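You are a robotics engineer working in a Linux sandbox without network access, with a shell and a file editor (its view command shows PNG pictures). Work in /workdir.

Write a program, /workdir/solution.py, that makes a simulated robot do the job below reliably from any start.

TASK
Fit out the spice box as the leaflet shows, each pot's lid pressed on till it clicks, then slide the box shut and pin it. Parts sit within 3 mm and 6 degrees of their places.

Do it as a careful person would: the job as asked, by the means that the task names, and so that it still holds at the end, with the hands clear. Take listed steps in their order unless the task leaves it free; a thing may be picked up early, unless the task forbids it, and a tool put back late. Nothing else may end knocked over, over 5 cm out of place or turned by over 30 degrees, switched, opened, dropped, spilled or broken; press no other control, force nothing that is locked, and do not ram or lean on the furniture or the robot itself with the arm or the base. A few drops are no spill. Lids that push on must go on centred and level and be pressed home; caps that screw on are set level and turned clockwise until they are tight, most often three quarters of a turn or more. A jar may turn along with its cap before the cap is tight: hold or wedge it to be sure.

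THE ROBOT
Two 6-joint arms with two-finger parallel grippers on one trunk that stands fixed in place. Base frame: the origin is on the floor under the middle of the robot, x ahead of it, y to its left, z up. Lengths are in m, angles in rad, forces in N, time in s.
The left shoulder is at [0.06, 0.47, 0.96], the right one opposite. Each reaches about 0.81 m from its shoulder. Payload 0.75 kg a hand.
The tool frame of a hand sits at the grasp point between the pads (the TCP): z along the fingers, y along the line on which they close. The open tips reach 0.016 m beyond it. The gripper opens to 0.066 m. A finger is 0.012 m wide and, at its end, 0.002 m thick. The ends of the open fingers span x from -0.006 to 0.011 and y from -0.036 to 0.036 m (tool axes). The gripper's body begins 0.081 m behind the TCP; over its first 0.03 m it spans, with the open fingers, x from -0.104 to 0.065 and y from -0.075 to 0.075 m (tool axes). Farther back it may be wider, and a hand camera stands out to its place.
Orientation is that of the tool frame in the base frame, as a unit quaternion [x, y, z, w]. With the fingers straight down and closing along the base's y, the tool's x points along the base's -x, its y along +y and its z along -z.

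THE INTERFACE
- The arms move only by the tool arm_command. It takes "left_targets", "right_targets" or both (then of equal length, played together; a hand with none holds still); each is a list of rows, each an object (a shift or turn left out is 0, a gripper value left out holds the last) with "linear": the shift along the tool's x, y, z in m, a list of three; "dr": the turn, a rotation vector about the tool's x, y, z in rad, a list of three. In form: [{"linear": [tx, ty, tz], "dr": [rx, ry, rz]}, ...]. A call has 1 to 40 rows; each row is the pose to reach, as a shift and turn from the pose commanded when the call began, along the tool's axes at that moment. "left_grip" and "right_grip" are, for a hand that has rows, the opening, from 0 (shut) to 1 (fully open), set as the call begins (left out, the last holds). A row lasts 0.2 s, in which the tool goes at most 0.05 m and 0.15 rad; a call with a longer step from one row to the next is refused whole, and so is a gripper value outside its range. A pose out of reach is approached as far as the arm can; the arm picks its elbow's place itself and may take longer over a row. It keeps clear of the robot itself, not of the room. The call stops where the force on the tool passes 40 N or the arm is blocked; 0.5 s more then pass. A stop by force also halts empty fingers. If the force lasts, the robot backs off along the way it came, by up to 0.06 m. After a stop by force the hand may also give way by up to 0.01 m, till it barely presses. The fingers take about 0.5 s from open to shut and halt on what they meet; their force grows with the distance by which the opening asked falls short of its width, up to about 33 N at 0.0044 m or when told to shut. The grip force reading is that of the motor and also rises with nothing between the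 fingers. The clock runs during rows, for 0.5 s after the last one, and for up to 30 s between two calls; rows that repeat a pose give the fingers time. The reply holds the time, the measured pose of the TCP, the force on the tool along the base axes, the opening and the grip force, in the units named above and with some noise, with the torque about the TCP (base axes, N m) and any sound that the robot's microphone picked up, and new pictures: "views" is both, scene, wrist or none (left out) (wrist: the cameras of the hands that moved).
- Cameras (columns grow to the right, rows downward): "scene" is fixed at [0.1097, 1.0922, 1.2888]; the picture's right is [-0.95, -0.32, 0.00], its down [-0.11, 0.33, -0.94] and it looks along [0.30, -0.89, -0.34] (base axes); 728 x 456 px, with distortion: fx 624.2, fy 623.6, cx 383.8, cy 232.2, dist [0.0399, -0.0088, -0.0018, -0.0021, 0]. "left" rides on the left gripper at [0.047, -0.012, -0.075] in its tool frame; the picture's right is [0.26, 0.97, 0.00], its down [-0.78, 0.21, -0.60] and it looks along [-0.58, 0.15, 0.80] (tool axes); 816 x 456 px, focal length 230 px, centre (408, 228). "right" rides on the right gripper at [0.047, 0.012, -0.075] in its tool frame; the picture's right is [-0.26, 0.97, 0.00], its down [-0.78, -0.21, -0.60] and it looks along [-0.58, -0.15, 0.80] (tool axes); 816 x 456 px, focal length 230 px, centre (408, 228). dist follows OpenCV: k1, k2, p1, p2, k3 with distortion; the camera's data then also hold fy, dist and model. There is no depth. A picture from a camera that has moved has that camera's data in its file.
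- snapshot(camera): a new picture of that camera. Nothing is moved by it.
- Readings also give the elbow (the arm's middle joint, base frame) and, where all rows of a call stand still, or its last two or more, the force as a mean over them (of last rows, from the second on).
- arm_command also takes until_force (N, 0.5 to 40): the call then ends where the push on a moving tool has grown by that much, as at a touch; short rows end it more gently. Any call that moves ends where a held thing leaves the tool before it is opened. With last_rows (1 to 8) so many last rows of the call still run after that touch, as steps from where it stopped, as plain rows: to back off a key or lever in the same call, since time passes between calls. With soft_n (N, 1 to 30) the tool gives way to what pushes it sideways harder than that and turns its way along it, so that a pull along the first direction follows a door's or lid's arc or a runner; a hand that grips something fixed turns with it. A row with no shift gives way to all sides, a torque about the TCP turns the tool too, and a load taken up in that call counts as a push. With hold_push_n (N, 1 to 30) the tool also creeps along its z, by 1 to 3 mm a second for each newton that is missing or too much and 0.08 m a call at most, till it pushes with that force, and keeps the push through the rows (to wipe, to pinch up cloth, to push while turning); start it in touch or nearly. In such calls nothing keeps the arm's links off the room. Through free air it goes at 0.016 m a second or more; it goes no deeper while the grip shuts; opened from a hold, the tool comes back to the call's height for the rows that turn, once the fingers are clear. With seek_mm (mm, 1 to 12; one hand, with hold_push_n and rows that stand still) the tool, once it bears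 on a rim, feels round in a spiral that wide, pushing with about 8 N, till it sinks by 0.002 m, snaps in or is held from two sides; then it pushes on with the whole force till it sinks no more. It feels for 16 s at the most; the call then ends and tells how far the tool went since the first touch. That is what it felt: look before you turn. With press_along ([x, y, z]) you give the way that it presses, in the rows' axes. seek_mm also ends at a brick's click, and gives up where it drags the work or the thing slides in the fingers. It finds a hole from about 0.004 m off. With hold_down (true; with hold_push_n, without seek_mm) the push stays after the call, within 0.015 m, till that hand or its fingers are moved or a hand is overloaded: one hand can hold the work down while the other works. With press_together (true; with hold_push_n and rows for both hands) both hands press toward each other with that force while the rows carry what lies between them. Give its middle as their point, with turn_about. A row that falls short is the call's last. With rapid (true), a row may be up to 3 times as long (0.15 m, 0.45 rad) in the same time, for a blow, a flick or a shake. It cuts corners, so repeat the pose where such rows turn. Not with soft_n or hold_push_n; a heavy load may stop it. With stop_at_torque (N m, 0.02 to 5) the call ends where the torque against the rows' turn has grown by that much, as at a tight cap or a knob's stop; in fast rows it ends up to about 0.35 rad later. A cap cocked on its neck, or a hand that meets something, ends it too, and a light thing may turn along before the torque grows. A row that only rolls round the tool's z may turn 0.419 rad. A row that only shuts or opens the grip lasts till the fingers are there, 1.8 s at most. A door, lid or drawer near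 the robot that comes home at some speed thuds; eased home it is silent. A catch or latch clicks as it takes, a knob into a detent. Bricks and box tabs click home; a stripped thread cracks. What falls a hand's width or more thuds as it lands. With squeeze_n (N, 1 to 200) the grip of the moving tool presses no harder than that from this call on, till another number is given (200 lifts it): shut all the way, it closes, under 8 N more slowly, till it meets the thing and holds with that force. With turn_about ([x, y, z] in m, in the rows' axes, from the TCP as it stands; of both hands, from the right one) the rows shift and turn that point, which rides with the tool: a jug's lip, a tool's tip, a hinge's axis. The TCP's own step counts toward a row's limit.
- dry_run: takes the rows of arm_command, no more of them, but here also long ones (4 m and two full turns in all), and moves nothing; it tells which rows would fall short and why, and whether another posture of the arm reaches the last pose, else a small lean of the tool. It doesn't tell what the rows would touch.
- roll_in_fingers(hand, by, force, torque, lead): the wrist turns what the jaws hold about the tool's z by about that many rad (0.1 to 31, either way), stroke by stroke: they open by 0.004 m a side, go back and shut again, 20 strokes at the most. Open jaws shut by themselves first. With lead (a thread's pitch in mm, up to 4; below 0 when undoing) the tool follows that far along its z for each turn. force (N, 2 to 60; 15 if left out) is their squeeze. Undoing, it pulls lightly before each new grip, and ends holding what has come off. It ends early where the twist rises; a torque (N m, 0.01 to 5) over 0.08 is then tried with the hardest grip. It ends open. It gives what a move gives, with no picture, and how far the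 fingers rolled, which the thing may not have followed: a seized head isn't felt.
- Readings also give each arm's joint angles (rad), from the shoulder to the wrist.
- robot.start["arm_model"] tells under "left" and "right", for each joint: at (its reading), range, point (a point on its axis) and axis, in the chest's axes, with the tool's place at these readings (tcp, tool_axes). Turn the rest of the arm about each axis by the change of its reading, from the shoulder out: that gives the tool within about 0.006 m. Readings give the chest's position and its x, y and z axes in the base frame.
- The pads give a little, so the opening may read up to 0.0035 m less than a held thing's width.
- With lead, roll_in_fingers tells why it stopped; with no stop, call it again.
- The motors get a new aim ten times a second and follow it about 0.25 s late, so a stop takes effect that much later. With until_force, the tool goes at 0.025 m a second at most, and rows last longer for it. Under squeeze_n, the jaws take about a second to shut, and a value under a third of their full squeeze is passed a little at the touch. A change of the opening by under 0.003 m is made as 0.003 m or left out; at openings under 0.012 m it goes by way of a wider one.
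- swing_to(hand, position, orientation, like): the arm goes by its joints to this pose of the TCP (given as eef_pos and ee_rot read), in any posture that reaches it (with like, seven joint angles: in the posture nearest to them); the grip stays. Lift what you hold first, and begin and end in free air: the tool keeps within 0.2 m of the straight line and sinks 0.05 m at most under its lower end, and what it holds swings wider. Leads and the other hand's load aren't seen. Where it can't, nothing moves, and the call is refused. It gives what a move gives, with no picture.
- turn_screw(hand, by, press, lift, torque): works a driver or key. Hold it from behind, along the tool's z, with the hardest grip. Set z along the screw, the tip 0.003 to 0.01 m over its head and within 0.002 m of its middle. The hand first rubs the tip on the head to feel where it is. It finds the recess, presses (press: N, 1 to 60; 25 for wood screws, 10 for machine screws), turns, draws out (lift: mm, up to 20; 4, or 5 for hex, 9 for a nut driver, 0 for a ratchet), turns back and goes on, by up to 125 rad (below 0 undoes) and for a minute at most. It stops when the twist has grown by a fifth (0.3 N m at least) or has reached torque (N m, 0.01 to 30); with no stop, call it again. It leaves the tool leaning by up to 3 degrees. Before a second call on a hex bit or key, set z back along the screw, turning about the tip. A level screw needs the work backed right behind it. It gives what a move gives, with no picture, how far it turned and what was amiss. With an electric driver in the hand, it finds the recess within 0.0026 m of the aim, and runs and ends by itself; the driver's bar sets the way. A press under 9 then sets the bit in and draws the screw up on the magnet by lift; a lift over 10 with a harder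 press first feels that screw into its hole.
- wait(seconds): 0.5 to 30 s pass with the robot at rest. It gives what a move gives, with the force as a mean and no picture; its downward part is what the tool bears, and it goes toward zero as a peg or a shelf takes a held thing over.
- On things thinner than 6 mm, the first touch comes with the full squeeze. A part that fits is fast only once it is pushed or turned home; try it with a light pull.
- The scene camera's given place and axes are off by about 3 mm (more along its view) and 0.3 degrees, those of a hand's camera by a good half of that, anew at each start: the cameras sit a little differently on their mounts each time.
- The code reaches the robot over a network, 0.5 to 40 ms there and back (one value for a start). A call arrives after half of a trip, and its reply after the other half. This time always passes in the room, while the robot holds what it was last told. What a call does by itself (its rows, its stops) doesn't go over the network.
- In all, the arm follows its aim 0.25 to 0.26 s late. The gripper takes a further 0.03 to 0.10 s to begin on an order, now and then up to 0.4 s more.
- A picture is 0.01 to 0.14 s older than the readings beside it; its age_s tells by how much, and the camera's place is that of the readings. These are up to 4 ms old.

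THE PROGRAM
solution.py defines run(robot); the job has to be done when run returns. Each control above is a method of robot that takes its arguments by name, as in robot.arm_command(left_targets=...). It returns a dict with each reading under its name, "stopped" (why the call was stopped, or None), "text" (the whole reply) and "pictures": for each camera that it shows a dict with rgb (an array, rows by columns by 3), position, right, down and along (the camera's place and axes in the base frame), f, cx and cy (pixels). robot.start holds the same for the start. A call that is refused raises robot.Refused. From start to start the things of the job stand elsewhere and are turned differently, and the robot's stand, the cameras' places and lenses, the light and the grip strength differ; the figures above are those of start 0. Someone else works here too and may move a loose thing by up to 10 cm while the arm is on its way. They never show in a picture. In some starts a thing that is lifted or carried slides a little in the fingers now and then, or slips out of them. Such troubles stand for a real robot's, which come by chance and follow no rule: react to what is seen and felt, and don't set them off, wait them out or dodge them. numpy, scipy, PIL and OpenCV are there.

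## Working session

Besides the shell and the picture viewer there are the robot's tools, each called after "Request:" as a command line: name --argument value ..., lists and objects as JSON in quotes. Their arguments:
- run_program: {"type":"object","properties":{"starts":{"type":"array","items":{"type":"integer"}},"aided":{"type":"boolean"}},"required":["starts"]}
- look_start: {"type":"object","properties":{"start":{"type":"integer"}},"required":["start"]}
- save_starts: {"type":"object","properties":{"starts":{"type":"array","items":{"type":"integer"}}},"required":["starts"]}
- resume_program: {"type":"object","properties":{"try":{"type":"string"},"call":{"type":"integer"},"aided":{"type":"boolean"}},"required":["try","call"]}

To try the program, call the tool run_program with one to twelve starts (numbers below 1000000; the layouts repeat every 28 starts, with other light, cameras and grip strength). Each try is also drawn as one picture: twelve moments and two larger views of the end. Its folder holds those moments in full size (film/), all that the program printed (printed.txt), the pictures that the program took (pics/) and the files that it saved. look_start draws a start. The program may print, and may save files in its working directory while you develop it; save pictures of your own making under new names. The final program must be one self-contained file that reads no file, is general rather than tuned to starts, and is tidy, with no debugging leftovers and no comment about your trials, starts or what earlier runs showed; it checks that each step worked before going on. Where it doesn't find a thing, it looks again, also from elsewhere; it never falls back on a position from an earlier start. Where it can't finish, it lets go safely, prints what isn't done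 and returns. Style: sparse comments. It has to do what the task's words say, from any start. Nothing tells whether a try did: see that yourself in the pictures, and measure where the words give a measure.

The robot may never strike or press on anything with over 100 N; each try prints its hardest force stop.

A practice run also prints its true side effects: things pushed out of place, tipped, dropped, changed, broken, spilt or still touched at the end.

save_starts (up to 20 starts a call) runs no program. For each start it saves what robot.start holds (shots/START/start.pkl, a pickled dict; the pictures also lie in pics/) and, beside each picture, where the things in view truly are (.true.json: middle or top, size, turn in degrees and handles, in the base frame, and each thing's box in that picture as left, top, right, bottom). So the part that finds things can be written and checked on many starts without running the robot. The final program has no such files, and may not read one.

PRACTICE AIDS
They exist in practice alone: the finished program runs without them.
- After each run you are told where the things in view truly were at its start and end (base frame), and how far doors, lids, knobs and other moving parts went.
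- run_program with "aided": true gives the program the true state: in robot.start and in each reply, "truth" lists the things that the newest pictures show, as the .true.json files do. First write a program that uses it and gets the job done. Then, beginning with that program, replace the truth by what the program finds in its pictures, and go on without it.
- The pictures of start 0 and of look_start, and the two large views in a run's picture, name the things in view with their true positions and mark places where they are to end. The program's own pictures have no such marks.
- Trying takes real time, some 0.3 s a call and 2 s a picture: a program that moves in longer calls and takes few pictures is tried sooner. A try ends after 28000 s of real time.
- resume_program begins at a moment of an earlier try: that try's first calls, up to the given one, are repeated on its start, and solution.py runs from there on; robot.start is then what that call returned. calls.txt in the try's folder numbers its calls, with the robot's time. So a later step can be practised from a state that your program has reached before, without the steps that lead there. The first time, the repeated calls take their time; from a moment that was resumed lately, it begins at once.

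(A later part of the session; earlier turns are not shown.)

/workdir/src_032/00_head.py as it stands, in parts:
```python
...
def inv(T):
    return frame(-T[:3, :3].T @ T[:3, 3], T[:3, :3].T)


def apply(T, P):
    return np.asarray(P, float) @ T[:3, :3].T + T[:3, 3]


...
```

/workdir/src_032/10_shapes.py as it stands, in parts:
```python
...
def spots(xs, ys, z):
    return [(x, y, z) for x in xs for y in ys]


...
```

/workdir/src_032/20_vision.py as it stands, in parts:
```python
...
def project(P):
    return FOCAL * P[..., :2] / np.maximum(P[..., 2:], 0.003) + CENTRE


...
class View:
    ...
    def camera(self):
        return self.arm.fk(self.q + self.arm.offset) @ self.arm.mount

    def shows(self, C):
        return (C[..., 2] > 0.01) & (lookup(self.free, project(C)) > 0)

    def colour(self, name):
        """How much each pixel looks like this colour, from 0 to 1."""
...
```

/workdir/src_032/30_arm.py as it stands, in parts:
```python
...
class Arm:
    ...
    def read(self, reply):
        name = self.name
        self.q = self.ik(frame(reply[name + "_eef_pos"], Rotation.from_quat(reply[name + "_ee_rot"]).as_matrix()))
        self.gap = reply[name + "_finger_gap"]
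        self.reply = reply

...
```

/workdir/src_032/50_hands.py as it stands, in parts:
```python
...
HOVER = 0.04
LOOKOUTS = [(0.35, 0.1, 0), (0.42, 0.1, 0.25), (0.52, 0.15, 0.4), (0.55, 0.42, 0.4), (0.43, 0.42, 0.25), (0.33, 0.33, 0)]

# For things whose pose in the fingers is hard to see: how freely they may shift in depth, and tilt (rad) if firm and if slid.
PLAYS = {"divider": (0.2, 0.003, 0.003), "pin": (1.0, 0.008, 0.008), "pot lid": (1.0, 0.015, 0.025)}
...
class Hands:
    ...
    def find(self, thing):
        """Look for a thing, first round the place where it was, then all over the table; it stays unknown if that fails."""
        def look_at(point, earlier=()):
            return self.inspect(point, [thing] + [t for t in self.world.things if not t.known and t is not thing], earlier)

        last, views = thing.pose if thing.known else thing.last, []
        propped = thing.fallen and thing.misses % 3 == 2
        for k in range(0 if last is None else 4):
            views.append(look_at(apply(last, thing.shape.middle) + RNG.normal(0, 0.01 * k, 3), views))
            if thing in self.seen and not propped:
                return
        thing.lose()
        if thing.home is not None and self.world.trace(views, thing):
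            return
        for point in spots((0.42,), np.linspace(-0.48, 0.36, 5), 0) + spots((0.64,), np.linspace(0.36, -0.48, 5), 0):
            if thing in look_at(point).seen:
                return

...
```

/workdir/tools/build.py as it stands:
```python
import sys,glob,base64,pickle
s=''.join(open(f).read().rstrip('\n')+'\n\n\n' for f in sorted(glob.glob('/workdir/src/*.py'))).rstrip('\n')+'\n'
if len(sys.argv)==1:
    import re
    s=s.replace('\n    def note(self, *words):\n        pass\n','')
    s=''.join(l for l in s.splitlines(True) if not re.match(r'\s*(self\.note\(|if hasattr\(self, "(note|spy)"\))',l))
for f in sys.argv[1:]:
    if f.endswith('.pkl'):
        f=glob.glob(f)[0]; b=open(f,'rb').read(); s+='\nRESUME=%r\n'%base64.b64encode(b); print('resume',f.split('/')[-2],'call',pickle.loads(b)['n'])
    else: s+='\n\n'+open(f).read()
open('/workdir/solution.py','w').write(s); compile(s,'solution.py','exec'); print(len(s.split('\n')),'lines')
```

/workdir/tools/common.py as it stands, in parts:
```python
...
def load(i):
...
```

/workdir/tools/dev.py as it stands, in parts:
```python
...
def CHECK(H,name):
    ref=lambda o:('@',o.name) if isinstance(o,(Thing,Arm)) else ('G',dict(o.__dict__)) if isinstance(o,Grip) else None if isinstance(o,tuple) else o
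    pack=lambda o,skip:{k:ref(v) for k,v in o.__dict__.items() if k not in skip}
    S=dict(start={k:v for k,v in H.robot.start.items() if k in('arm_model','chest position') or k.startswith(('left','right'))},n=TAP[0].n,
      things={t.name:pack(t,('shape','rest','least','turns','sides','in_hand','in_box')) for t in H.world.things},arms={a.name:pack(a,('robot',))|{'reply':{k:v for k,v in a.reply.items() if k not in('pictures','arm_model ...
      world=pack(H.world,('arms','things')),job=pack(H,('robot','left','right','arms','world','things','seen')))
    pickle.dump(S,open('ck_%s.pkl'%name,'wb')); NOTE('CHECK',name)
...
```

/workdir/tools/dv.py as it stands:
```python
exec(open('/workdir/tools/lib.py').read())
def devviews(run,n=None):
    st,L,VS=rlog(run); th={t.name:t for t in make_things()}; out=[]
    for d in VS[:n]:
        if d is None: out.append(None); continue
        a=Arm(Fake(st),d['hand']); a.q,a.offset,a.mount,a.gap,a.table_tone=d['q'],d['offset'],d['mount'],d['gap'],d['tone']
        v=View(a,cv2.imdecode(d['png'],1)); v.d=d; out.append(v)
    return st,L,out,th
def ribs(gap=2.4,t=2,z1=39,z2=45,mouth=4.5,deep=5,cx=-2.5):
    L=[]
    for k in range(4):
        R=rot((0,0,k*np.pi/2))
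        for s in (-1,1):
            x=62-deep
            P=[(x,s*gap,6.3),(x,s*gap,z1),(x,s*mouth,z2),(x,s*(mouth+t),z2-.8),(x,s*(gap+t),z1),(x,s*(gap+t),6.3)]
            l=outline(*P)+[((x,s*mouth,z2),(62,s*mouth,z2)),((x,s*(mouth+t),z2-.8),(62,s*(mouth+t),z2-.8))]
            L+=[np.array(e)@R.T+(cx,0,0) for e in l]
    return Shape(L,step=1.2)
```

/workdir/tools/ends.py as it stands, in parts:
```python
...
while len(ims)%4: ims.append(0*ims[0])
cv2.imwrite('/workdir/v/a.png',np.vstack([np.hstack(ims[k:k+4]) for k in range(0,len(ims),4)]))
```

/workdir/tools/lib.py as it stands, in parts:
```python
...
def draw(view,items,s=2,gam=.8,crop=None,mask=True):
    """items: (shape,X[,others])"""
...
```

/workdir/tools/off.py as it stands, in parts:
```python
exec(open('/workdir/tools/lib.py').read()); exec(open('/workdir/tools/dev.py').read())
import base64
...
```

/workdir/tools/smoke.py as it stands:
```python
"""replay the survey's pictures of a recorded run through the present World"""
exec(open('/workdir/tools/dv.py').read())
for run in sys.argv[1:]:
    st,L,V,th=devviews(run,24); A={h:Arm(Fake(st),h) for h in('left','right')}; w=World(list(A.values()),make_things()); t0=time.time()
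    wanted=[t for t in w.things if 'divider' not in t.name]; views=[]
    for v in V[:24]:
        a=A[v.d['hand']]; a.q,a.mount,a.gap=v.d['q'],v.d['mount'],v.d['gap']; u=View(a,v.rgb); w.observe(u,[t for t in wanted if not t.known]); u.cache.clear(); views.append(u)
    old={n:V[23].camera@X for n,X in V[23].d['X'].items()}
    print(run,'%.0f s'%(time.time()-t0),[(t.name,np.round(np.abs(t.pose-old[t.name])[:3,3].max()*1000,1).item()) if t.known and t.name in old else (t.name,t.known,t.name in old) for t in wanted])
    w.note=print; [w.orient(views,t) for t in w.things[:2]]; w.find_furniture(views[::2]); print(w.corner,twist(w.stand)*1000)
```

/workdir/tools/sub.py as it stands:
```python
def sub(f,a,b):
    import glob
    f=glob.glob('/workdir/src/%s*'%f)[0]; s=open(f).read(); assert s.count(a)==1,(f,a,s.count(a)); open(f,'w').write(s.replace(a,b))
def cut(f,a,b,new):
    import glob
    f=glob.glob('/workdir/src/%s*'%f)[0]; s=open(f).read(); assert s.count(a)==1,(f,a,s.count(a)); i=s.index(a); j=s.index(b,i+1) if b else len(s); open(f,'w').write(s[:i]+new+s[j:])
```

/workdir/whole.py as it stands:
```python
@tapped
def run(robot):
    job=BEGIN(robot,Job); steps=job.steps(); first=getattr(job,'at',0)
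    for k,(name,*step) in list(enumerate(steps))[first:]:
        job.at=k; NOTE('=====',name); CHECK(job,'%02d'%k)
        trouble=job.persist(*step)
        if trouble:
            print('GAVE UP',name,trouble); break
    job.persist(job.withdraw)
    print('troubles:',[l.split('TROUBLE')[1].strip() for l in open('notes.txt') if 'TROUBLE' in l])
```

```bash
cd /workdir && export OMP_NUM_THREADS=1 OPENBLAS_NUM_THREADS=1 && sed -n '/^class World/,/def trace/p' src/40_world.py; grep -n -A6 "def on_table" src/40_world.py; cat > /tmp/q.py <<'E'
exec(open('/workdir/tools/dv.py').read())
st,L,V,th=devviews('036_start191',36)
ims=[]
for k,v in enumerate(V):
    C=apply(inv(v.camera),np.array([.317,.058,.756])); u=project(C)
    if v.shows(C) and 20<u[0]<796 and 20<u[1]<436:
        x=int(np.clip(u[0]-75,0,816-150)); y=int(np.clip(u[1]-60,0,456-120))
        a=np.hstack([v.rgb[y:y+120,x:x+150],np.dstack([v.colour('blue'),v.colour('rim'),v.colour('blue')])[y:y+120,x:x+150]*255]).astype('u1').copy()
        cv2.putText(a,str(k)+v.arm.name[0],(3,15),0,.5,(255,0,0),2); ims.append(a)
print(len(ims))
while len(ims)%5: ims.append(np.zeros_like(ims[0]))
cv2.imwrite('/workdir/v/a.png',np.vstack([np.hstack(ims[i:i+5]) for i in range(0,len(ims),5)])[...,::-1])
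E
python3 /tmp/q.py
```

```text
class World:
    """A Kalman filter over the arms' joint errors and the places of the things on the table."""

    def __init__(self, arms, things):
        self.arms, self.things = arms, things
        self.stand, self.corner, self.surveyed = upright(0.6, -0.1, TABLE), np.array([0.4, -0.4]), False
        for k, arm in enumerate(arms):
            arm.index, arm.seen_at = slice(6 * k, 6 * k + 6), arm.q
        for k, thing in enumerate(things):
            thing.index = slice(12 + 6 * k, 18 + 6 * k)
        self.cov = np.zeros((12 + 6 * len(things),) * 2)
        for arm in arms:
            self.doubt(arm, 0.006, 0.055)

    def doubt(self, arm, shift, turn):
        undo = np.linalg.inv(arm.jacobian(arm.q))
        self.cov[arm.index, arm.index] += undo @ spread(*[shift] * 3, *[turn] * 3) @ undo.T + shift ** 2 * np.eye(6)

    def freedom(self, thing, shift, turn):
        """Covariance of the motions that a thing can make where it lies."""
        C = spread(shift, shift, shift * thing.perched, turn * thing.perched, turn * thing.perched, turn)
        if not thing.turns:
            C[3:, 3:] -= C[3:, 3:] @ np.outer(*[thing.place[:3, 2]] * 2)
        return C

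    def loosen(self, thing, shift, turn):
        if thing.place is not None:
            self.cov[thing.index, thing.index] += self.freedom(thing, shift, turn)

    def lay(self, thing, T, shift, turn, perched=False):
        thing.place, thing.holder, thing.perched = T if perched else thing.settled(T), None, perched
        self.cov[thing.index], self.cov[:, thing.index] = 0, 0
        self.loosen(thing, shift, turn)

    def occluders(self, view, but):
        back = inv(view.camera)
        return [(t.shape, back @ t.pose) for t in self.things if t.known and t is not but]

    def relative(self, view, thing):
        """The thing's pose in the camera frame, and its derivative by the filter's state."""
        T, arm = thing.pose, view.arm
        J = arm.jacobian(view.q + arm.offset)
        G = np.zeros((6, len(self.cov)))
        G[:, arm.index] = -J
        G[:3, arm.index] -= np.cross(J[3:].T, T[:3, 3] - arm.fk(view.q + arm.offset)[:3, 3]).T
        G[:, thing.index] = np.eye(6)
        return inv(view.camera) @ T, np.vstack([T[:3, :3].T @ G[:3], T[:3, :3].T @ G[3:]])

    def misfit(self, X, shape):
        """Covariance of the errors in one picture that don't average out."""
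        middle = apply(X, shape.middle)
        far, size = np.linalg.norm(middle), np.linalg.norm(shape.high - shape.low)
        ray, pixel = X[:3, :3].T @ unit(middle), far / FOCAL
        C = spread(*[0.2 * MM + 0.3 * pixel] * 3, *[0.002 + 0.8 * pixel / size] * 3)
        C[:3, :3] += np.outer(ray, ray) * (far * (0.003 + 0.9 * pixel / size)) ** 2
        return C

    def absorb(self, view, thing, match):
        soften = np.linalg.inv(np.eye(6) + match.info @ self.misfit(match.X, thing.shape))
        info, gone = soften @ match.info, 0
        for _ in range(3):
            X, G = self.relative(view, thing)
            gain = self.cov @ G.T @ np.linalg.inv(np.eye(6) + info @ G @ self.cov @ G.T)
            total = gain @ (soften @ match.pull + info @ (np.dot(G, gone + np.zeros(len(self.cov))) - twist(inv(match.X) @ X)))
            for arm in self.arms:
                arm.offset = arm.offset + (total - gone)[arm.index]
            for other in self.things:
                if other.place is not None:
                    other.place = moved(other.place, (total - gone)[other.index])
            gone = total
        self.cov = self.cov - gain @ info @ G @ self.cov
        self.cov = (self.cov + self.cov.T) / 2

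    def in_view(self, view, thing):
        """The share of the thing's edges that this picture should show."""
        X = inv(view.camera) @ thing.pose
        if np.linalg.norm(X[:3, 3]) > 0.5:
            return 0.0
        P, _, sure = thing.shape.edges(inv(X)[:3, 3])
        return view.visible(X, P[sure], self.occluders(view, thing)).mean()

    def track(self, view, thing):
        """Look for a thing at the place where it should be, or a little beside it if it was pushed."""
        X, G = self.relative(view, thing)
        prior, others = G @ self.cov @ G.T, self.occluders(view, thing)
        if np.sqrt(np.trace(prior[:2, :2])) > 0.035 * np.linalg.norm(X[:3, 3]) + 0.003:
            return self.search(view, thing)
        prior += self.misfit(X, thing.shape)
        match = view.fit(thing.shape, X, prior, others)
        shove = 0, 0
        close = thing.name == "box" and np.linalg.norm(X[:3, 3]) < 0.22
        if match.quality < (0.87 if close else 0.8) and match.seen > (0.24 if close else 0.3):
            own = G[:, thing.index] @ self.freedom(thing, *((0.0015, 0.025) if close else (0.005, 0.05))) @ G[:, thing.index].T
            pushed = view.scan(thing.shape, X @ PUSHES if close else [X], prior + own, others)
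            if pushed.quality > max(match.quality + (0.06 if close else 0.1), min(thing.least, thing.shape.clear + 0.06)):
                match, shove = pushed, (0.007, 0.05)
        likeness = view.likeness(thing.shape, match.X, others)
        if hasattr(self, "note") and (np.linalg.norm(X[:3, 3]) < 0.17 and (match.quality < 0.7 or likeness < 0.5) or any(shove)): self.note("  track", thing.name, f"q {match.quality:.2f} seen {match.seen:.2f} like {likeness:.2f}", any(shove) and twist(inv(X) @ match.X) * 1000)
        if match.seen > 0.12 and match.quality > max(0.5, thing.shape.clear - 0.4 * likeness):
            self.loosen(thing, *shove)
            self.absorb(view, thing, match)
            return True
        return False

    def candidates(self, view, thing):
        """Places on the table at which the picture has roughly the thing's colours and edges."""
        shape, rest, back = thing.shape, thing.rest, inv(view.camera)
        colour, skin = next(iter(shape.skin.items()))
        size, skin = np.linalg.norm(shape.high - shape.low), apply(rest, skin)
        cell = 0.006 if size > 0.1 else 0.0025
        grid = np.stack(np.meshgrid(np.arange(0.26, 0.86, cell), np.arange(-0.66, 0.6, cell),
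                                    TABLE + skin[:, 2].mean()), -1)[:, :, 0]
        C = apply(back, grid)
        heat = lookup(view.colour(colour), project(C)) * view.shows(C) * (np.linalg.norm(C, axis=2) < 0.5)
        heat *= ~self.at_stand(grid)
        heat[heat > 0.1] *= view.visible(back, grid[heat > 0.1], self.occluders(view, thing), -4 * MM)
        heat = cv2.GaussianBlur(np.float32(heat * (heat > 0.1)), (0, 0), 0.7 * np.sqrt(skin.var(0).sum()) / cell)
        warm = heat > 0.02
        if not thing.turns and warm.any():
            ring = apply(back, grid[warm][:, None] + shape.points[:60:4] - skin.mean(0))
            heat[warm] = heat[warm] ** 0.25 * view.edginess(ring, shape.tangents[:60:4] @ back[:3, :3].T).mean(1)
        tops = np.argwhere((heat == cv2.dilate(heat, np.ones((7, 7)))) & warm)
        offsets = np.array(spots(*[np.arange(-7, 8) * cell] * 2, 0))
        yaws = np.arange(thing.turns or 1) * 2 * np.pi / (thing.turns or 1)
        found = []
        for top in sorted(map(tuple, tops), key=lambda top: -heat[top])[:5]:
            for yaw in yaws:
                middle = grid[top] - rot((0, 0, yaw)) @ skin.mean(0)
                X = back @ upright(*middle, yaw) @ rest
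                shifts = (offsets @ back[:3, :3].T)[:, None]
                P, T, sure = shape.edges(inv(X)[:3, 3])
                keep = np.flatnonzero(sure)[::1 + sure.sum() // 80]
                C = apply(X, P[keep]) + shifts
                edges, ok = view.edginess(C, T[keep] @ X[:3, :3].T), view.shows(C)
                score = (edges * ok).sum(1) / (ok.sum(1) + 0.3 * len(keep))
                for name, P in shape.skin.items():
                    C = apply(X, P) + shifts
                    score *= np.minimum(0.25 + lookup(view.colour(name), project(C)).mean(1) * 1.5, 1)
                k = score.argmax()
                found.append((score[k], np.r_[(middle + offsets[k])[:2], yaw]))
        best = []
        for score, place in sorted(found, key=lambda entry: -entry[0]):
            if score > 0.15 and all(np.hypot(*(place - other)[:2]) > size / 3 or abs(wrap((place - other)[2])) > 0.6 for other in best):
                best.append(place)
        return [upright(x, y, TABLE, yaw) @ rest for x, y, yaw in best[:6]]

    def attempt(self, view, thing, T, seen):
        """Fit the thing on the table near a pose; None unless it is convincing."""
        before = thing.place, thing.perched, thing.holder, self.cov.copy()
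        self.lay(thing, T, 0.03, 0.09)
        X, G = self.relative(view, thing)
        prior, ray = G @ self.cov @ G.T, X[:3, :3].T @ unit(apply(X, thing.shape.middle))
        bearing = (np.eye(3) - np.outer(ray, ray)) @ np.c_[np.eye(3), np.cross(thing.shape.middle, np.eye(3))]
        prior -= prior @ bearing.T @ np.linalg.solve(bearing @ prior @ bearing.T + 0.004 ** 2 * np.eye(3), bearing @ prior)
        others = self.occluders(view, thing)
        match = view.fit(thing.shape, X, prior + self.misfit(X, thing.shape), others)
        if hasattr(self, "spy"): self.spy(view, thing, match)
        good = (match.seen > seen and match.quality > thing.least and not self.crowded(thing)
                and view.likeness(thing.shape, match.X, others) > 0.5 and self.halo(view, thing, match) < 0.3)
        thing.place, thing.perched, thing.holder, self.cov = before
        return match if good else None

    def search(self, view, thing):
        """Look for a thing on the table anywhere in the picture."""
        def best(poses, seen):
            return max(filter(None, (self.attempt(view, thing, T, seen) for T in poses)), key=lambda match: match.quality, default=None)

        match = best(self.candidates(view, thing), 0.6)
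        if match is None:
            return False
        other = best(thing.lookalikes(view.camera @ match.X), 0.4)
        match = other if other and other.quality > match.quality else match
        if thing.place is None or thing.perched or not self.expected(view, thing, match):
            self.lay(thing, view.camera @ match.X, 0.03, 0.5)
        self.absorb(view, thing, match)
        return True

    def orient(self, views, thing):
        """Turn a thing to whichever of its lookalike poses fits all the pictures best."""
        poses, prior = [thing.pose, *thing.lookalikes(thing.pose)], spread(3 * MM, 3 * MM, 2 * MM, 0.01, 0.01, 0.02)
        views = [view for view in views if self.in_view(view, thing) > 0.5]
        scores = [sum(view.fit(thing.shape, inv(view.camera) @ T, prior, self.occluders(view, thing)).quality for view in views) for T in poses]
        if hasattr(self, "note"): self.note("orient", thing.name, len(views), np.array(scores) * 100 / max(len(views), 1))
        if np.argmax(scores):
            self.lay(thing, poses[np.argmax(scores)], 0.003, 0.02)

    def guess_fall(self, scenes, thing):
        """Evolve random poses below the thing's last one towards those that resemble the scenes (view, other things)."""
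        shape, centre, up = thing.shape, frame(thing.shape.middle), thing.rest[2, :3]
        corners, size = shape.points[::1 + len(shape.points) // 30], np.linalg.norm(shape.high - shape.low)

        def rate(poses):
            poses = poses @ inv(centre)
            sunk = np.maximum(TABLE - 2 * MM - placed(poses, corners)[..., 2].min(1), 0)
            tilt = np.arccos(np.clip(poses[:, 2, :3] @ up, -1, 1))
            score = np.mean([view.resemblance(shape, inv(view.camera) @ poses, others) for view, others in scenes], 0)
            for twin in (t for t in self.things if t.known and t.kind == thing.kind):
                score *= np.linalg.norm(placed(poses, shape.middle[None])[:, 0] - apply(twin.pose, twin.shape.middle), axis=1) > 0.012
            return score * np.exp(-sunk / 0.003 - 0.4 * np.minimum(tilt, 0.4))

        start = thing.last @ centre
        steps = RNG.normal(size=(8000, 6)) * (0.015, 0.015, 0, 0.25, 0.25, 0.5) * RNG.choice((0.3, 1, 3), (8000, 6))
        steps[:, 2] = RNG.uniform(TABLE, max(start[2, 3] + 0.005, TABLE + 0.03), 8000) - start[2, 3]
        poses = moved(np.tile(start, (8000, 1, 1)), steps)
        poses = poses[np.argsort(-rate(poses))[:150]]
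        for stride in np.geomspace(0.008, 0.001, 24):
            n = 1200 // len(poses)
            steps = RNG.normal(size=(len(poses), n, 6)) * (RNG.random((len(poses), n, 6)) < 0.6) * np.repeat((stride, 2.5 * stride / size), 3)
            steps[:, 0] = 0
            tried = moved(np.repeat(poses, n, 0), steps.reshape(-1, 6))
            scores = rate(tried).reshape(-1, n)
            best = np.argsort(-scores.max(1))[:max(len(poses) * 7 // 8, 4)]
            poses = tried[best * n + scores.argmax(1)[best]]
        if hasattr(self, "note"): self.note("guess", thing.name, np.round(scores.max(1)[best] * 100))
        T = poses[0] @ inv(centre)
        return max(T @ TURNS, key=lambda T: T[2, :3] @ up) if len(shape.drums) else T

    def trace(self, views, thing):
379:    def on_table(self, P):
380-        """How far sets of points keep from the table's near and right edges."""
381-        return (P[..., :2] - self.corner).min((-1, -2))
382-
383-    def observe(self, view, seek=()):
384-        """Update from one picture; returns the things that it showed. Those to seek are searched for anywhere in it."""
385-        arm = view.arm
4
```

View /workdir/v/a.png

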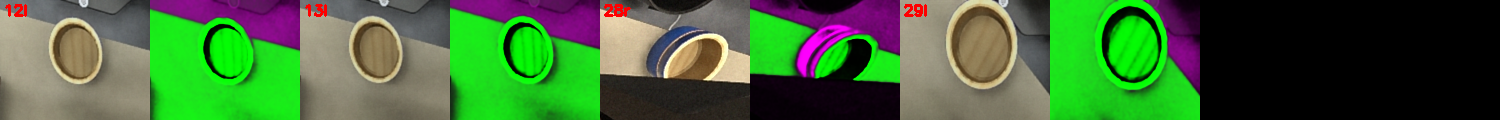

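```bash
cd /workdir && export OMP_NUM_THREADS=1 OPENBLAS_NUM_THREADS=1 && cat > /tmp/e.py <<'E'
exec(open('/workdir/tools/sub.py').read())
sub('50','''        for point in spots((0.42,), np.linspace(-0.48, 0.36, 5), 0) + spots((0.64,), np.linspace(0.36, -0.48, 5), 0):
''','''        for point in SWEEP:
''')
sub('50','''(0.43, 0.42, 0.25), (0.33, 0.33, 0)]
''','''(0.43, 0.42, 0.25), (0.33, 0.33, 0)]
SWEEP = [(x, y, 0) for x, *ends in ((0.42, -0.48, 0.36), (0.64, 0.36, -0.48), (0.33, -0.38, 0.38)) for y in np.linspace(*ends, 5)]
''')
s=open('/workdir/tools/dev.py').read().replace("'things','seen')))","'things','seen','sought')))"); open('/workdir/tools/dev.py','w').write(s)
E
python3 /tmp/e.py && grep -n "waiting" src/*.py; cat > /tmp/q.py <<'E'
import pickle,glob
for run in sorted(glob.glob('/workdir/runs/02[89]_*')+glob.glob('/workdir/runs/036_*')):
    st,L,VS=pickle.load(open(run+'/log.pkl','rb'))
    names=set().union(*(d['X'] for d in VS if d))|{'blue pot'}
    miss=[n for n in names if n not in VS[24]['X'] and 'divider' not in n]
    if miss: print(run[-3:],[(n,next((k for k,d in enumerate(VS) if d and k>24 and n in d['X']),None)) for n in miss])
E
python3 /tmp/q.py; python3 tools/build.py tools/dev.py whole.py; python3 tools/smoke.py 028_start152 2>&1 | tail -1
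```

```text
src/55_room.py:117:        others = [t for t in self.loose() if t is not thing and t not in self.waiting]
src/55_room.py:121:                self.waiting.append(thing)
src/55_room.py:126:                    self.waiting.pop()
src/60_job.py:30:        self.box, self.waiting, self.sought, self.shoves = self.things["box"], [], [], 0
152 [('pin', 30)]
191 [('blue pot', None)]
2116 lines
[ 0.35 -0.62] [736. -75. 740.   0.   0.   0.]
```

Request:
run_program --starts '[191,219]'

```text
start 191: the program ran to its end; ended at 1325 s after 765 calls; force stops 1, the hardest at 50 N; side effects: none; picture: runs/037_start191/film.png
truly, at the start (base frame, m): spice box middle [0.414, -0.106, 0.774], turned 169.0 degrees; slotted divider middle [0.535, -0.35, 0.765], turned -90.0 degrees; slotted divider middle [0.575, -0.35, 0.765], turned -90.0 degrees; red spice pot middle [0.578, -0.072, 0.756], turned -40.0 degrees; yellow spice pot middle [0.418, 0.241, 0.756], turned 154.0 degrees; green spice pot middle [0.423, 0.072, 0.756], turned 34.0 degrees; blue spice pot middle [0.317, 0.058, 0.756], turned -169.0 degrees; sliding lid middle [0.407, -0.442, 0.749], turned -111.0 degrees; locking pin middle [0.521, -0.503, 0.747], turned 74.0 degrees; red pot lid middle [0.684, 0.174, 0.751], turned 170.0 degrees; yellow pot lid middle [0.449, -0.293, 0.751], turned 4.0 degrees; green pot lid middle [0.543, 0.086, 0.751], turned 156.0 degrees; blue pot lid middle [0.53, 0.172, 0.751], turned 98.0 degrees
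truly, at the end (base frame, m): spice box middle [0.415, -0.199, 0.774], turned 119.0 degrees; slotted divider middle [0.416, -0.201, 0.765], turned -151.0 degrees; sliding lid middle [0.414, -0.197, 0.806], turned 119.0 degrees; locking pin middle [0.383, -0.141, 0.807], turned 13.0 degrees; green pot lid middle [0.46, -0.215, 0.783], turned -113.0 degrees; blue pot lid middle [0.428, -0.157, 0.783], turned 89.0 degrees
troubles: ['the right arm was stopped: stopped in row 8 (right hand): the force on the tool passed its limit at 50 N (the readings are from after the stop); the commanded pose is now the measured one']

start 219: the program ran to its end; ended at 1245 s after 755 calls; force stops 0; side effects: none; picture: runs/037_start219/film.png
truly, at the start (base frame, m): spice box middle [0.414, -0.106, 0.774], turned 169.0 degrees; slotted divider middle [0.535, -0.35, 0.765], turned -90.0 degrees; slotted divider middle [0.575, -0.35, 0.765], turned -90.0 degrees; red spice pot middle [0.578, -0.072, 0.756], turned -40.0 degrees; yellow spice pot middle [0.418, 0.241, 0.756], turned 154.0 degrees; green spice pot middle [0.423, 0.072, 0.756], turned 34.0 degrees; blue spice pot middle [0.317, 0.058, 0.756], turned -169.0 degrees; sliding lid middle [0.408, -0.442, 0.749], turned -111.0 degrees; locking pin middle [0.521, -0.502, 0.747], turned 75.0 degrees; red pot lid middle [0.684, 0.174, 0.751], turned 170.0 degrees; yellow pot lid middle [0.449, -0.293, 0.751], turned 4.0 degrees; green pot lid middle [0.543, 0.086, 0.751], turned 156.0 degrees; blue pot lid middle [0.53, 0.172, 0.751], turned 98.0 degrees; leaflet middle [0.742, -0.2, 0.873], turned -87.0 degrees
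truly, at the end (base frame, m): spice box middle [0.405, -0.171, 0.774], turned 121.0 degrees; slotted divider middle [0.406, -0.174, 0.765], turned -149.0 degrees; blue spice pot middle [0.418, -0.13, 0.762], turned -87.0 degrees; sliding lid middle [0.403, -0.169, 0.806], turned 120.0 degrees; locking pin middle [0.371, -0.114, 0.807], turned 29.0 degrees; green pot lid middle [0.449, -0.184, 0.783], turned 110.0 degrees; blue pot lid middle [0.418, -0.13, 0.783], turned 87.0 degrees
troubles: []
```

```bash
cd /workdir && export OMP_NUM_THREADS=1 OPENBLAS_NUM_THREADS=1 && grep -B14 -A14 "TROUBLE" runs/037_start191/notes.txt | cut -c1-160; cat > /tmp/q.py <<'E'
import pickle,glob
for run in sorted(glob.glob('/workdir/runs/037_*')):
    st,L,VS=pickle.load(open(run+'/log.pkl','rb'))
    names=set().union(*(d['X'] for d in VS if d))|{'blue pot'}
    miss=[n for n in names if n not in VS[24]['X'] and 'divider' not in n]
    print(run[-3:],[(n,next((k for k,d in enumerate(VS) if d and k>24 and n in d['X']),None)) for n in miss])
    for k,(t,r,c) in enumerate(L):
        if r['stopped']:
            for j in range(k-2,k+2): print(j+1,L[j][1]['right_eef_pos'],L[j][1]['right_force'],L[j][1]['right_finger_gap'])
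E
python3 /tmp/q.py
```

```text
[0 v-1] ===== find the parts
[0 v-1] CHECK 00
[42 v20]   track blue pot lid q 0.82 seen 1.00 like 0.97 [ 5.2 -8.1 -7.1 23.2 17.1 -0. ]
[46 v23] orient box 8 [88.3 68.9 74.6 68.5]
[46 v23] orient rack 7 [82.6 67.7]
[46 v23]   track blue pot lid q 0.82 seen 1.00 like 0.97 [ 5.1 -8.1 -7.1 23.1 17.9 -0. ]
[51 v25] ===== fit the lower divider
[51 v25] CHECK 01
[66 v32]   track red pot lid q 0.79 seen 1.00 like 1.00 [ 4.9 -2.1 -3.8  4.7  6.6  0.7]
[69 v33]   track green pot lid q 0.69 seen 0.34 like 0.99 [ 0.  -7.3  1.6  1.7  1.5 -0. ]
[80 v38] relocate yellow pot lid present inf ('right', np.float64(0.0), 0.0, array([ 472. , -334. ,  523.6]), 'total 0.80')
[82 v39]   track yellow pot lid q 0.69 seen 1.00 like 0.63 False
[82 v39] take yellow pot lid True [ 0.1 -0.1  0.   0.   0.   0. ]
[83 v39]    >> stopped in row 8 (right hand): the force on the tool passed its limit at 50 N (the readings are from after the stop); the commanded pose is now t
[83 v39] TROUBLE the right arm was stopped: stopped in row 8 (right hand): the force on the tool passed its limit at 50 N (the readings are from after the stop)
[84 v39]    >> None ['stops so far: 1, the hardest at 50 N']
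[85 v39]    >> None ['stops so far: 1, the hardest at 50 N']
[85 v39] relocate yellow pot lid present inf ('right', np.float64(0.0), 0.0, array([ 472. , -334. ,  523.6]), 'total 0.82')
[86 v39]    >> None ['stops so far: 1, the hardest at 50 N']
[87 v40]    >> None ['stops so far: 1, the hardest at 50 N']
[87 v40]   track yellow pot lid q 0.68 seen 0.91 like 0.47 False
[87 v40] take yellow pot lid True [-0. -0.  0.  0.  0.  0.]
[88 v40]    >> None ['stops so far: 1, the hardest at 50 N']
[89 v40]    >> None ['stops so far: 1, the hardest at 50 N']
[90 v40]    >> None ['stops so far: 1, the hardest at 50 N']
[91 v40]    >> None ['stops so far: 1, the hardest at 50 N']
[92 v40]    >> None ['stops so far: 1, the hardest at 50 N']
[93 v41]    >> None ['stops so far: 1, the hardest at 50 N']
[93 v41]   track yellow pot lid q 0.67 seen 0.82 like 0.36 False
191 [('blue pot', 38)]
81 [0.4497, -0.274, 0.8252] [-14.6, 1.9, 21.8] 0.0309
82 [0.4498, -0.274, 0.8252] [-13.6, 1.3, 21.1] 0.0309
83 [0.4509, -0.2737, 0.8256] [1.1, 0.7, 0.0] 0.0299
84 [0.4507, -0.2737, 0.8256] [0.0, 0.2, -0.9] 0.0296
219 []
```

```bash
cd /workdir && export OMP_NUM_THREADS=1 OPENBLAS_NUM_THREADS=1 && cat > /tmp/q.py <<'E'
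import pickle,glob
st,L,VS=pickle.load(open('/workdir/runs/037_start191/log.pkl','rb'))
for j in range(77,89):
    r=L[j][1]; print(j+1,r['clock'],r['right_eef_pos'],r['right_force'],r['right_joint angles'],'| L',r['left_eef_pos'],r['left_force'])
import cv2,numpy as np
ims=[cv2.imdecode(VS[k]['png'],1)[...,::-1] for k in (39,40)]
cv2.imwrite('/workdir/v/a.png',np.hstack(ims))
E
python3 /tmp/q.py; ls runs/037_start191/film; sed -n '/^class Arm/,$p' src/30_arm.py | sed -n '/def route/,/def trim/p'
```

```text
78 221.0 [0.4073, -0.243, 0.8826] [-3.7, -3.4, 1.2] [0.574, 0.332, 0.0, 1.731, 0.01, 1.094, -2.035] | L [0.2445, 0.5132, 0.9803] [2.4, -0.4, -0.6]
79 226.2 [0.2868, -0.0855, 0.9072] [-3.5, -7.4, -0.3] [1.028, 0.391, 0.0, 1.548, 0.023, 1.218, -0.017] | L [0.2444, 0.5133, 0.9803] [1.9, -0.3, 0.9]
80 226.9 [0.2868, -0.0854, 0.9073] [-3.0, -7.1, -0.4] [1.028, 0.391, 0.0, 1.548, 0.023, 1.218, -0.017] | L [0.2444, 0.5133, 0.9803] [1.4, -0.6, -0.3]
81 232.6 [0.4497, -0.274, 0.8252] [-14.6, 1.9, 21.8] [0.454, 0.473, 0.0, 1.721, 0.031, 0.932, -0.103] | L [0.2443, 0.5133, 0.9803] [1.2, 0.5, -0.3]
82 233.3 [0.4498, -0.274, 0.8252] [-13.6, 1.3, 21.1] [0.454, 0.473, 0.0, 1.721, 0.031, 0.932, -0.103] | L [0.2443, 0.5133, 0.9803] [1.1, 0.0, 0.6]
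83 235.7 [0.4509, -0.2737, 0.8256] [1.1, 0.7, 0.0] [0.452, 0.471, 0.0, 1.724, 0.038, 0.922, -0.113] | L [0.2443, 0.5133, 0.9803] [1.2, -1.3, -0.9]
84 236.4 [0.4507, -0.2737, 0.8256] [0.0, 0.2, -0.9] [0.452, 0.469, 0.0, 1.724, 0.038, 0.923, -0.113] | L [0.2443, 0.5133, 0.9803] [1.8, -0.5, 0.1]
85 238.1 [0.4511, -0.274, 0.8657] [1.0, -1.1, -6.4] [0.452, 0.4, 0.0, 1.686, 0.033, 1.031, -0.108] | L [0.2443, 0.5133, 0.9803] [0.2, -0.3, -0.8]
86 241.2 [0.4503, -0.2959, 0.8103] [0.6, 0.9, 3.2] [0.414, 0.496, 0.0, 1.742, 0.016, 0.922, -0.098] | L [0.2443, 0.5133, 0.9803] [1.4, 0.9, -0.4]
87 241.9 [0.4502, -0.2962, 0.8098] [-0.5, 0.4, 3.0] [0.414, 0.497, 0.0, 1.742, 0.016, 0.922, -0.096] | L [0.2442, 0.5134, 0.9803] [1.2, 0.0, 0.6]
88 243.9 [0.4538, -0.2969, 0.7891] [-4.7, -4.2, 6.3] [0.407, 0.545, 0.0, 1.742, 0.017, 0.869, -0.105] | L [0.2442, 0.5134, 0.9803] [1.0, -0.3, 0.0]
89 244.8 [0.4535, -0.297, 0.7886] [-6.1, -5.7, 4.6] [0.407, 0.546, 0.0, 1.74, 0.019, 0.871, -0.099] | L [0.2442, 0.5134, 0.9803] [0.6, 0.3, -1.0]
00_0s.png
01_41s.png
02_90s.png
03_152s.png
04_220s.png
05_304s.png
06_468s.png
07_645s.png
08_810s.png
09_947s.png
10_1171s.png
11_1325s.png
    def route(self, A, B, step=0.03):
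        """Joint vectors from pose A to pose B, turning about the vertical; None where there is no way."""
        turn = wrap(np.arctan2(B[1, 1], B[0, 1]) - np.arctan2(A[1, 1], A[0, 1]))
        wrists = [T[:3, 3] - self.hand * T[:3, 2] for T in (A, B)]
        for turn in (turn, turn - np.copysign(2 * np.pi, turn)):
            tip = rotvec(A[:3, :3].T @ rot((0, 0, -turn)) @ B[:3, :3])
            length = np.linalg.norm(wrists[1] - wrists[0]) + self.hand * np.linalg.norm(tip)
            length += abs(turn) * self.hand * max(np.hypot(*A[:2, 2]), np.hypot(*B[:2, 2]))
            n = int(np.ceil(1.45 * max(length / step, (abs(turn) + np.linalg.norm(tip)) / 0.115))) + 1
            path = [self.ik(A)]
            for t in np.arange(1, n + 1) / n:
                t = t * t * (3 - 2 * t)
                R = rot((0, 0, t * turn)) @ A[:3, :3] @ rot(t * tip)
                p = (1 - t) * wrists[0] + t * wrists[1] + self.hand * R[:, 2]
                p[2] = (1 - t) * A[2, 3] + t * B[2, 3]
                q = self.ik(frame(p, R))
                if np.abs(q - path[-1]).max() > 0.4 or self.margin(q) < -0.07 or q[2] < self.crook + 0.1:
                    break
                path.append(q)
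            else:
                return path[1:]
        return None

    def follow(self, path, gap=None):
        """Run along true joint vectors, leading each joint by its sag and its friction."""
        lead = self.sent - self.q + self.sag(self.q)
        aims, last = [], self.q
        for q in path:
            q = q - self.offset
            moving = np.abs(q - last) > 0.003
            lead = np.where(moving, np.sign(q - last) * FRICTION, np.clip(lead, -FRICTION, FRICTION))
            last = np.where(moving, q, last)
            aims.append(q - self.sag(q) + lead)
        self.send(self.paced(aims), gap)

    def paced(self, aims):
        out, last = [], self.sent
        for q in aims:
            d = twist(inv(self.fk(last)) @ self.fk(q))
            n = int(1 + max(np.linalg.norm(d[:3]) / 0.045, np.linalg.norm(d[3:]) / 0.14))
            out += [last + (q - last) * k / n for k in range(1, n + 1)]
            last = q
        return out

    def move(self, T, gap=None, step=0.01):
        path = self.route(self.pose, T, step)
        if path is None:
            raise Trouble(f"no way for the {self.name} arm")
        self.follow(path, gap)

    def rise(self, height):
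        """Go straight up, leaning the hand where the arm can't do so otherwise."""
        p, R = self.pose[:3, 3] + height * UP, self.pose[:3, :3]
        across = unit(np.cross(p - self.shoulder, UP))
        goals = [frame(p, rot(lean * across) @ R) for lean in (0, 0.15, -0.15, 0.3, -0.3, 0.5)]
        self.move(next((T for T in goals if self.route(self.pose, T)), goals[0]), step=0.012)

    def error(self, T):
        now = self.pose
        return np.r_[T[:3, 3] - now[:3, 3], rotvec(T[:3, :3] @ now[:3, :3].T)]

    def trim(self, T, side=0.7 * MM, height=1.5 * MM, turn=0.8 * DEG, point=(0, 0, 0)):
```

View /workdir/v/a.png

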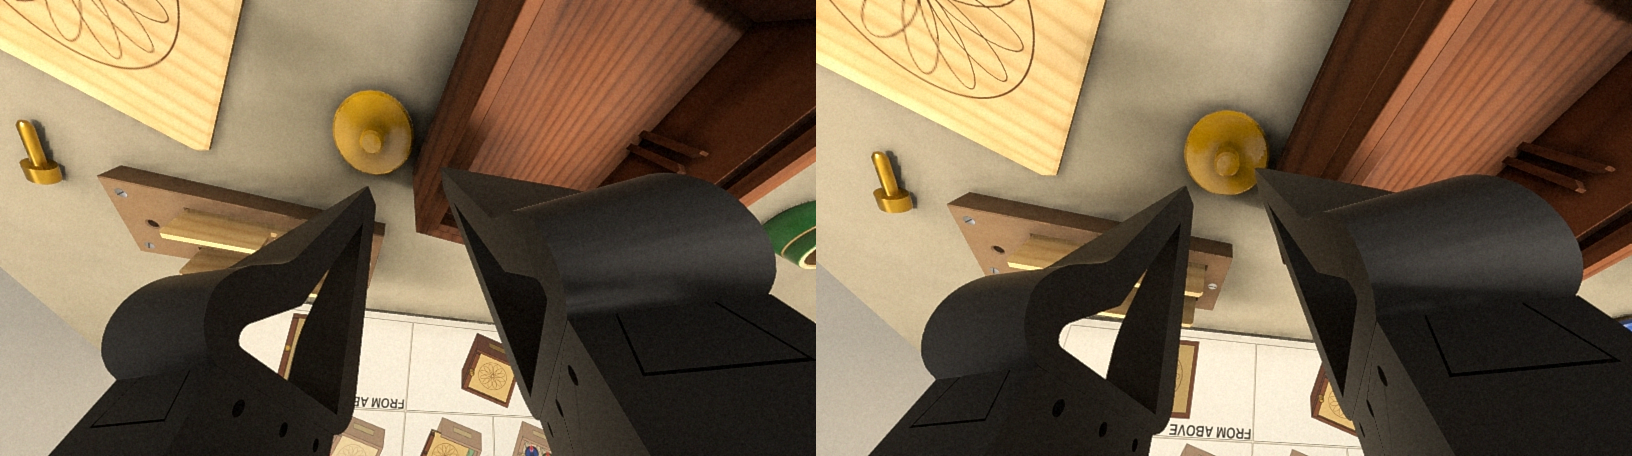

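```bash
cd /workdir && export OMP_NUM_THREADS=1 OPENBLAS_NUM_THREADS=1 && cat > /tmp/q.py <<'E'
exec(open('/workdir/tools/dv.py').read())
st,L,V,th=devviews('037_start191',47)
for k in (24,*range(33,47)):
    v=V[k]; T=v.camera@v.d['X']['box']; print(k,v.arm.name,v.d['n'],np.round(T[:2,3]*1000),round(np.degrees(np.arctan2(T[1,0],T[0,0]))),'box' in v.d['seen'],'cam',np.round(v.camera[:3,3]*1000))
ims=[]
for k in (36,37,38,39):
    v=V[k]; a=draw(v,[(th[n].shape,v.d['X'][n]) for n in ('box','yellow pot lid')],1,.8,None,False); cv2.putText(a,str(k),(3,20),0,.7,(255,255,0),2); ims.append(a)
cv2.imwrite('/workdir/v/a.png',np.vstack([np.hstack(ims[:2]),np.hstack(ims[2:])])[...,::-1])
E
python3 /tmp/q.py; sed -n '/def clearance/,/def on_table/p;/def observe/,$p' src/40_world.py
```

```text
24 right 49 [ 412. -101.] 170 False cam [ 433. -418.  972.]
33 right 69 [ 413. -101.] 170 False cam [ 475. -142.  925.]
34 right 71 [ 413. -101.] 170 True cam [ 517. -328.  974.]
35 right 73 [ 413. -101.] 170 False cam [ 454. -468.  931.]
36 right 75 [ 413. -101.] 170 False cam [ 342. -245.  964.]
37 right 78 [ 413. -101.] 170 True cam [ 443. -268.  957.]
38 right 80 [ 413. -100.] 170 True cam [ 251. -112.  982.]
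39 right 82 [ 413. -101.] 170 False cam [ 404. -282.  898.]
40 right 87 [ 413. -101.] 170 False cam [ 405. -301.  884.]
41 right 93 [ 413. -101.] 170 False cam [ 408. -299.  862.]
42 right 100 [ 413. -101.] 170 False cam [ 408. -297.  863.]
43 right 102 [ 413. -101.] 170 False cam [ 427. -347.  865.]
44 right 108 [ 413. -101.] 170 False cam [ 384. -151.  915.]
45 right 111 [ 400. -167.] -178 True cam [ 334. -212.  966.]
46 right 113 [ 400. -167.] -178 True cam [ 460. -228.  916.]
    def clearance(self, P, ignore=(), sideways=1.0):
        """How near the points come to the stand or to any thing."""
        x, y, z = apply(inv(self.stand), P).T
        gap = np.max([0.89 * (STAND_SLOPE * z - x), np.abs(y) - STAND_HALF, x - STAND_SIZE[0], z - STAND_SIZE[1]], 0).min() - 0.008
        low, high = P.min(0), P.max(0)
        for thing in self.things:
            if thing.known and thing not in ignore:
                T = thing.pose
                if np.linalg.norm(T[:3, 3] - np.clip(T[:3, 3], low, high)) < thing.shape.radius + 0.08:
                    gap = min(gap, thing.shape.distance(apply(inv(T), P), sideways))
        return gap

    def on_table(self, P):
    def observe(self, view, seek=()):
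        """Update from one picture; returns the things that it showed. Those to seek are searched for anywhere in it."""
        arm = view.arm
        moved = np.linalg.norm(view.q - arm.seen_at)
        self.cov[arm.index, arm.index] += np.eye(6) * (0.0008 ** 2 + 0.002 ** 2 * moved)
        arm.seen_at, seen = view.q, []
        for thing in self.things:
            share = self.in_view(view, thing) if thing.place is not None else 0
            if share > 0.15 and not self.crowded(thing) and self.track(view, thing):
                thing.trust = min(thing.trust + 1, 3)
            elif thing.holder is not None:
                continue
            elif (share > 0.8 or thing in seek) and self.search(view, thing):
                thing.trust = 1
            else:
                thing.trust -= int(share > 0.8 or thing.place is not None and self.crowded(thing))
                if thing.trust <= 0:
                    thing.lose()
                continue
            seen.append(thing)
        return seen + [t for t in seek if isinstance(t.holder, Thing) and t.holder in seen and self.locate(view, t)]

    def locate(self, view, thing):
        """Measure where a part sits in its holder."""
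        X, others = inv(view.camera) @ thing.pose, self.occluders(view, thing)
        guesses = [X @ frame(np.array(d) * MM) for d in STRAYS.get(thing.kind, [(0, 0, 0)])]
        match = view.scan(thing.in_box, guesses, spread(2.5 * MM, 2.5 * MM, 0.4 * MM, 0.006, 0.006, 0.01 * bool(thing.turns)), others)
        likeness = 0.17 if thing.kind == "pin" else min(view.likeness(thing.in_box, match.X, others), 0.5)
        if hasattr(self, "note"): self.note("locate", thing.name, f"q {match.quality:.2f} seen {match.seen:.2f} like {likeness:.2f}", twist(inv(X) @ match.X) * 1000)
        if match.quality + 0.4 * likeness > 0.69 and match.seen > 0.2:
            thing.local = thing.local @ inv(X) @ match.X
            return True
        return False


def footprint(P, step=0.012):
    """Points on and within the outline that the points P have from above."""
    hull = cv2.convexHull(np.float32(P[:, :2]))[:, 0]
    hull = np.vstack([hull, hull[:1]])
    way = np.r_[0, np.cumsum(np.linalg.norm(np.diff(hull, axis=0), axis=1))]
    at = np.linspace(0, way[-1], int(way[-1] / step) + 1, endpoint=False)
    rim = np.c_[np.interp(at, way, hull[:, 0]), np.interp(at, way, hull[:, 1]), 0 * at]
    return np.vstack([rim, (rim[::3] + rim.mean(0)) / 2, rim.mean(0)])


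def distance_from(outline, P):
    """How far sets of points keep from the outline that some other points have from above."""
    origin, cell = np.array([0.1, -0.85]), 0.002
    free = np.ones((800, 450), np.uint8)
    cv2.fillConvexPoly(free, cv2.convexHull(np.int32(np.rint((outline[:, :2] - origin) / cell))), 0)
    return lookup(cv2.distanceTransform(free, cv2.DIST_L2, 5) * cell, (P[..., :2] - origin) / cell).min(-1)


COLOUR_CELLS = {"red": (-1, 1), "yellow": (1, 1), "green": (-1, -1), "blue": (1, -1)}
PIN_LYING = frame((-0.0225, 0, 0.007), rot((0, np.pi / 2, 0)))


def make_things():
    things = [Thing("box", box_shape(), turns=36, sides=4, least=0.76), Thing("rack", rack_shape(True), turns=36, sides=2, least=0.66),
              Thing("sliding lid", cover_shape(), turns=36)]
    things += [Thing(f"{colour} pot", pot_shape(colour), in_box=rim_shape()) for colour in COLOUR_CELLS]
    things += [Thing(f"{colour} pot lid", lid_shape(colour)) for colour in COLOUR_CELLS]
    things += [Thing("pin", pin_shape(), PIN_LYING, turns=24, sides=2, in_hand=pin_shape(4))]
    racked = frame((0, 0, 0.006))
    return things + [Thing(f"{name} divider", divider_shape(name == "lower"), racked, turns=36) for name in ("lower", "upper")]
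```

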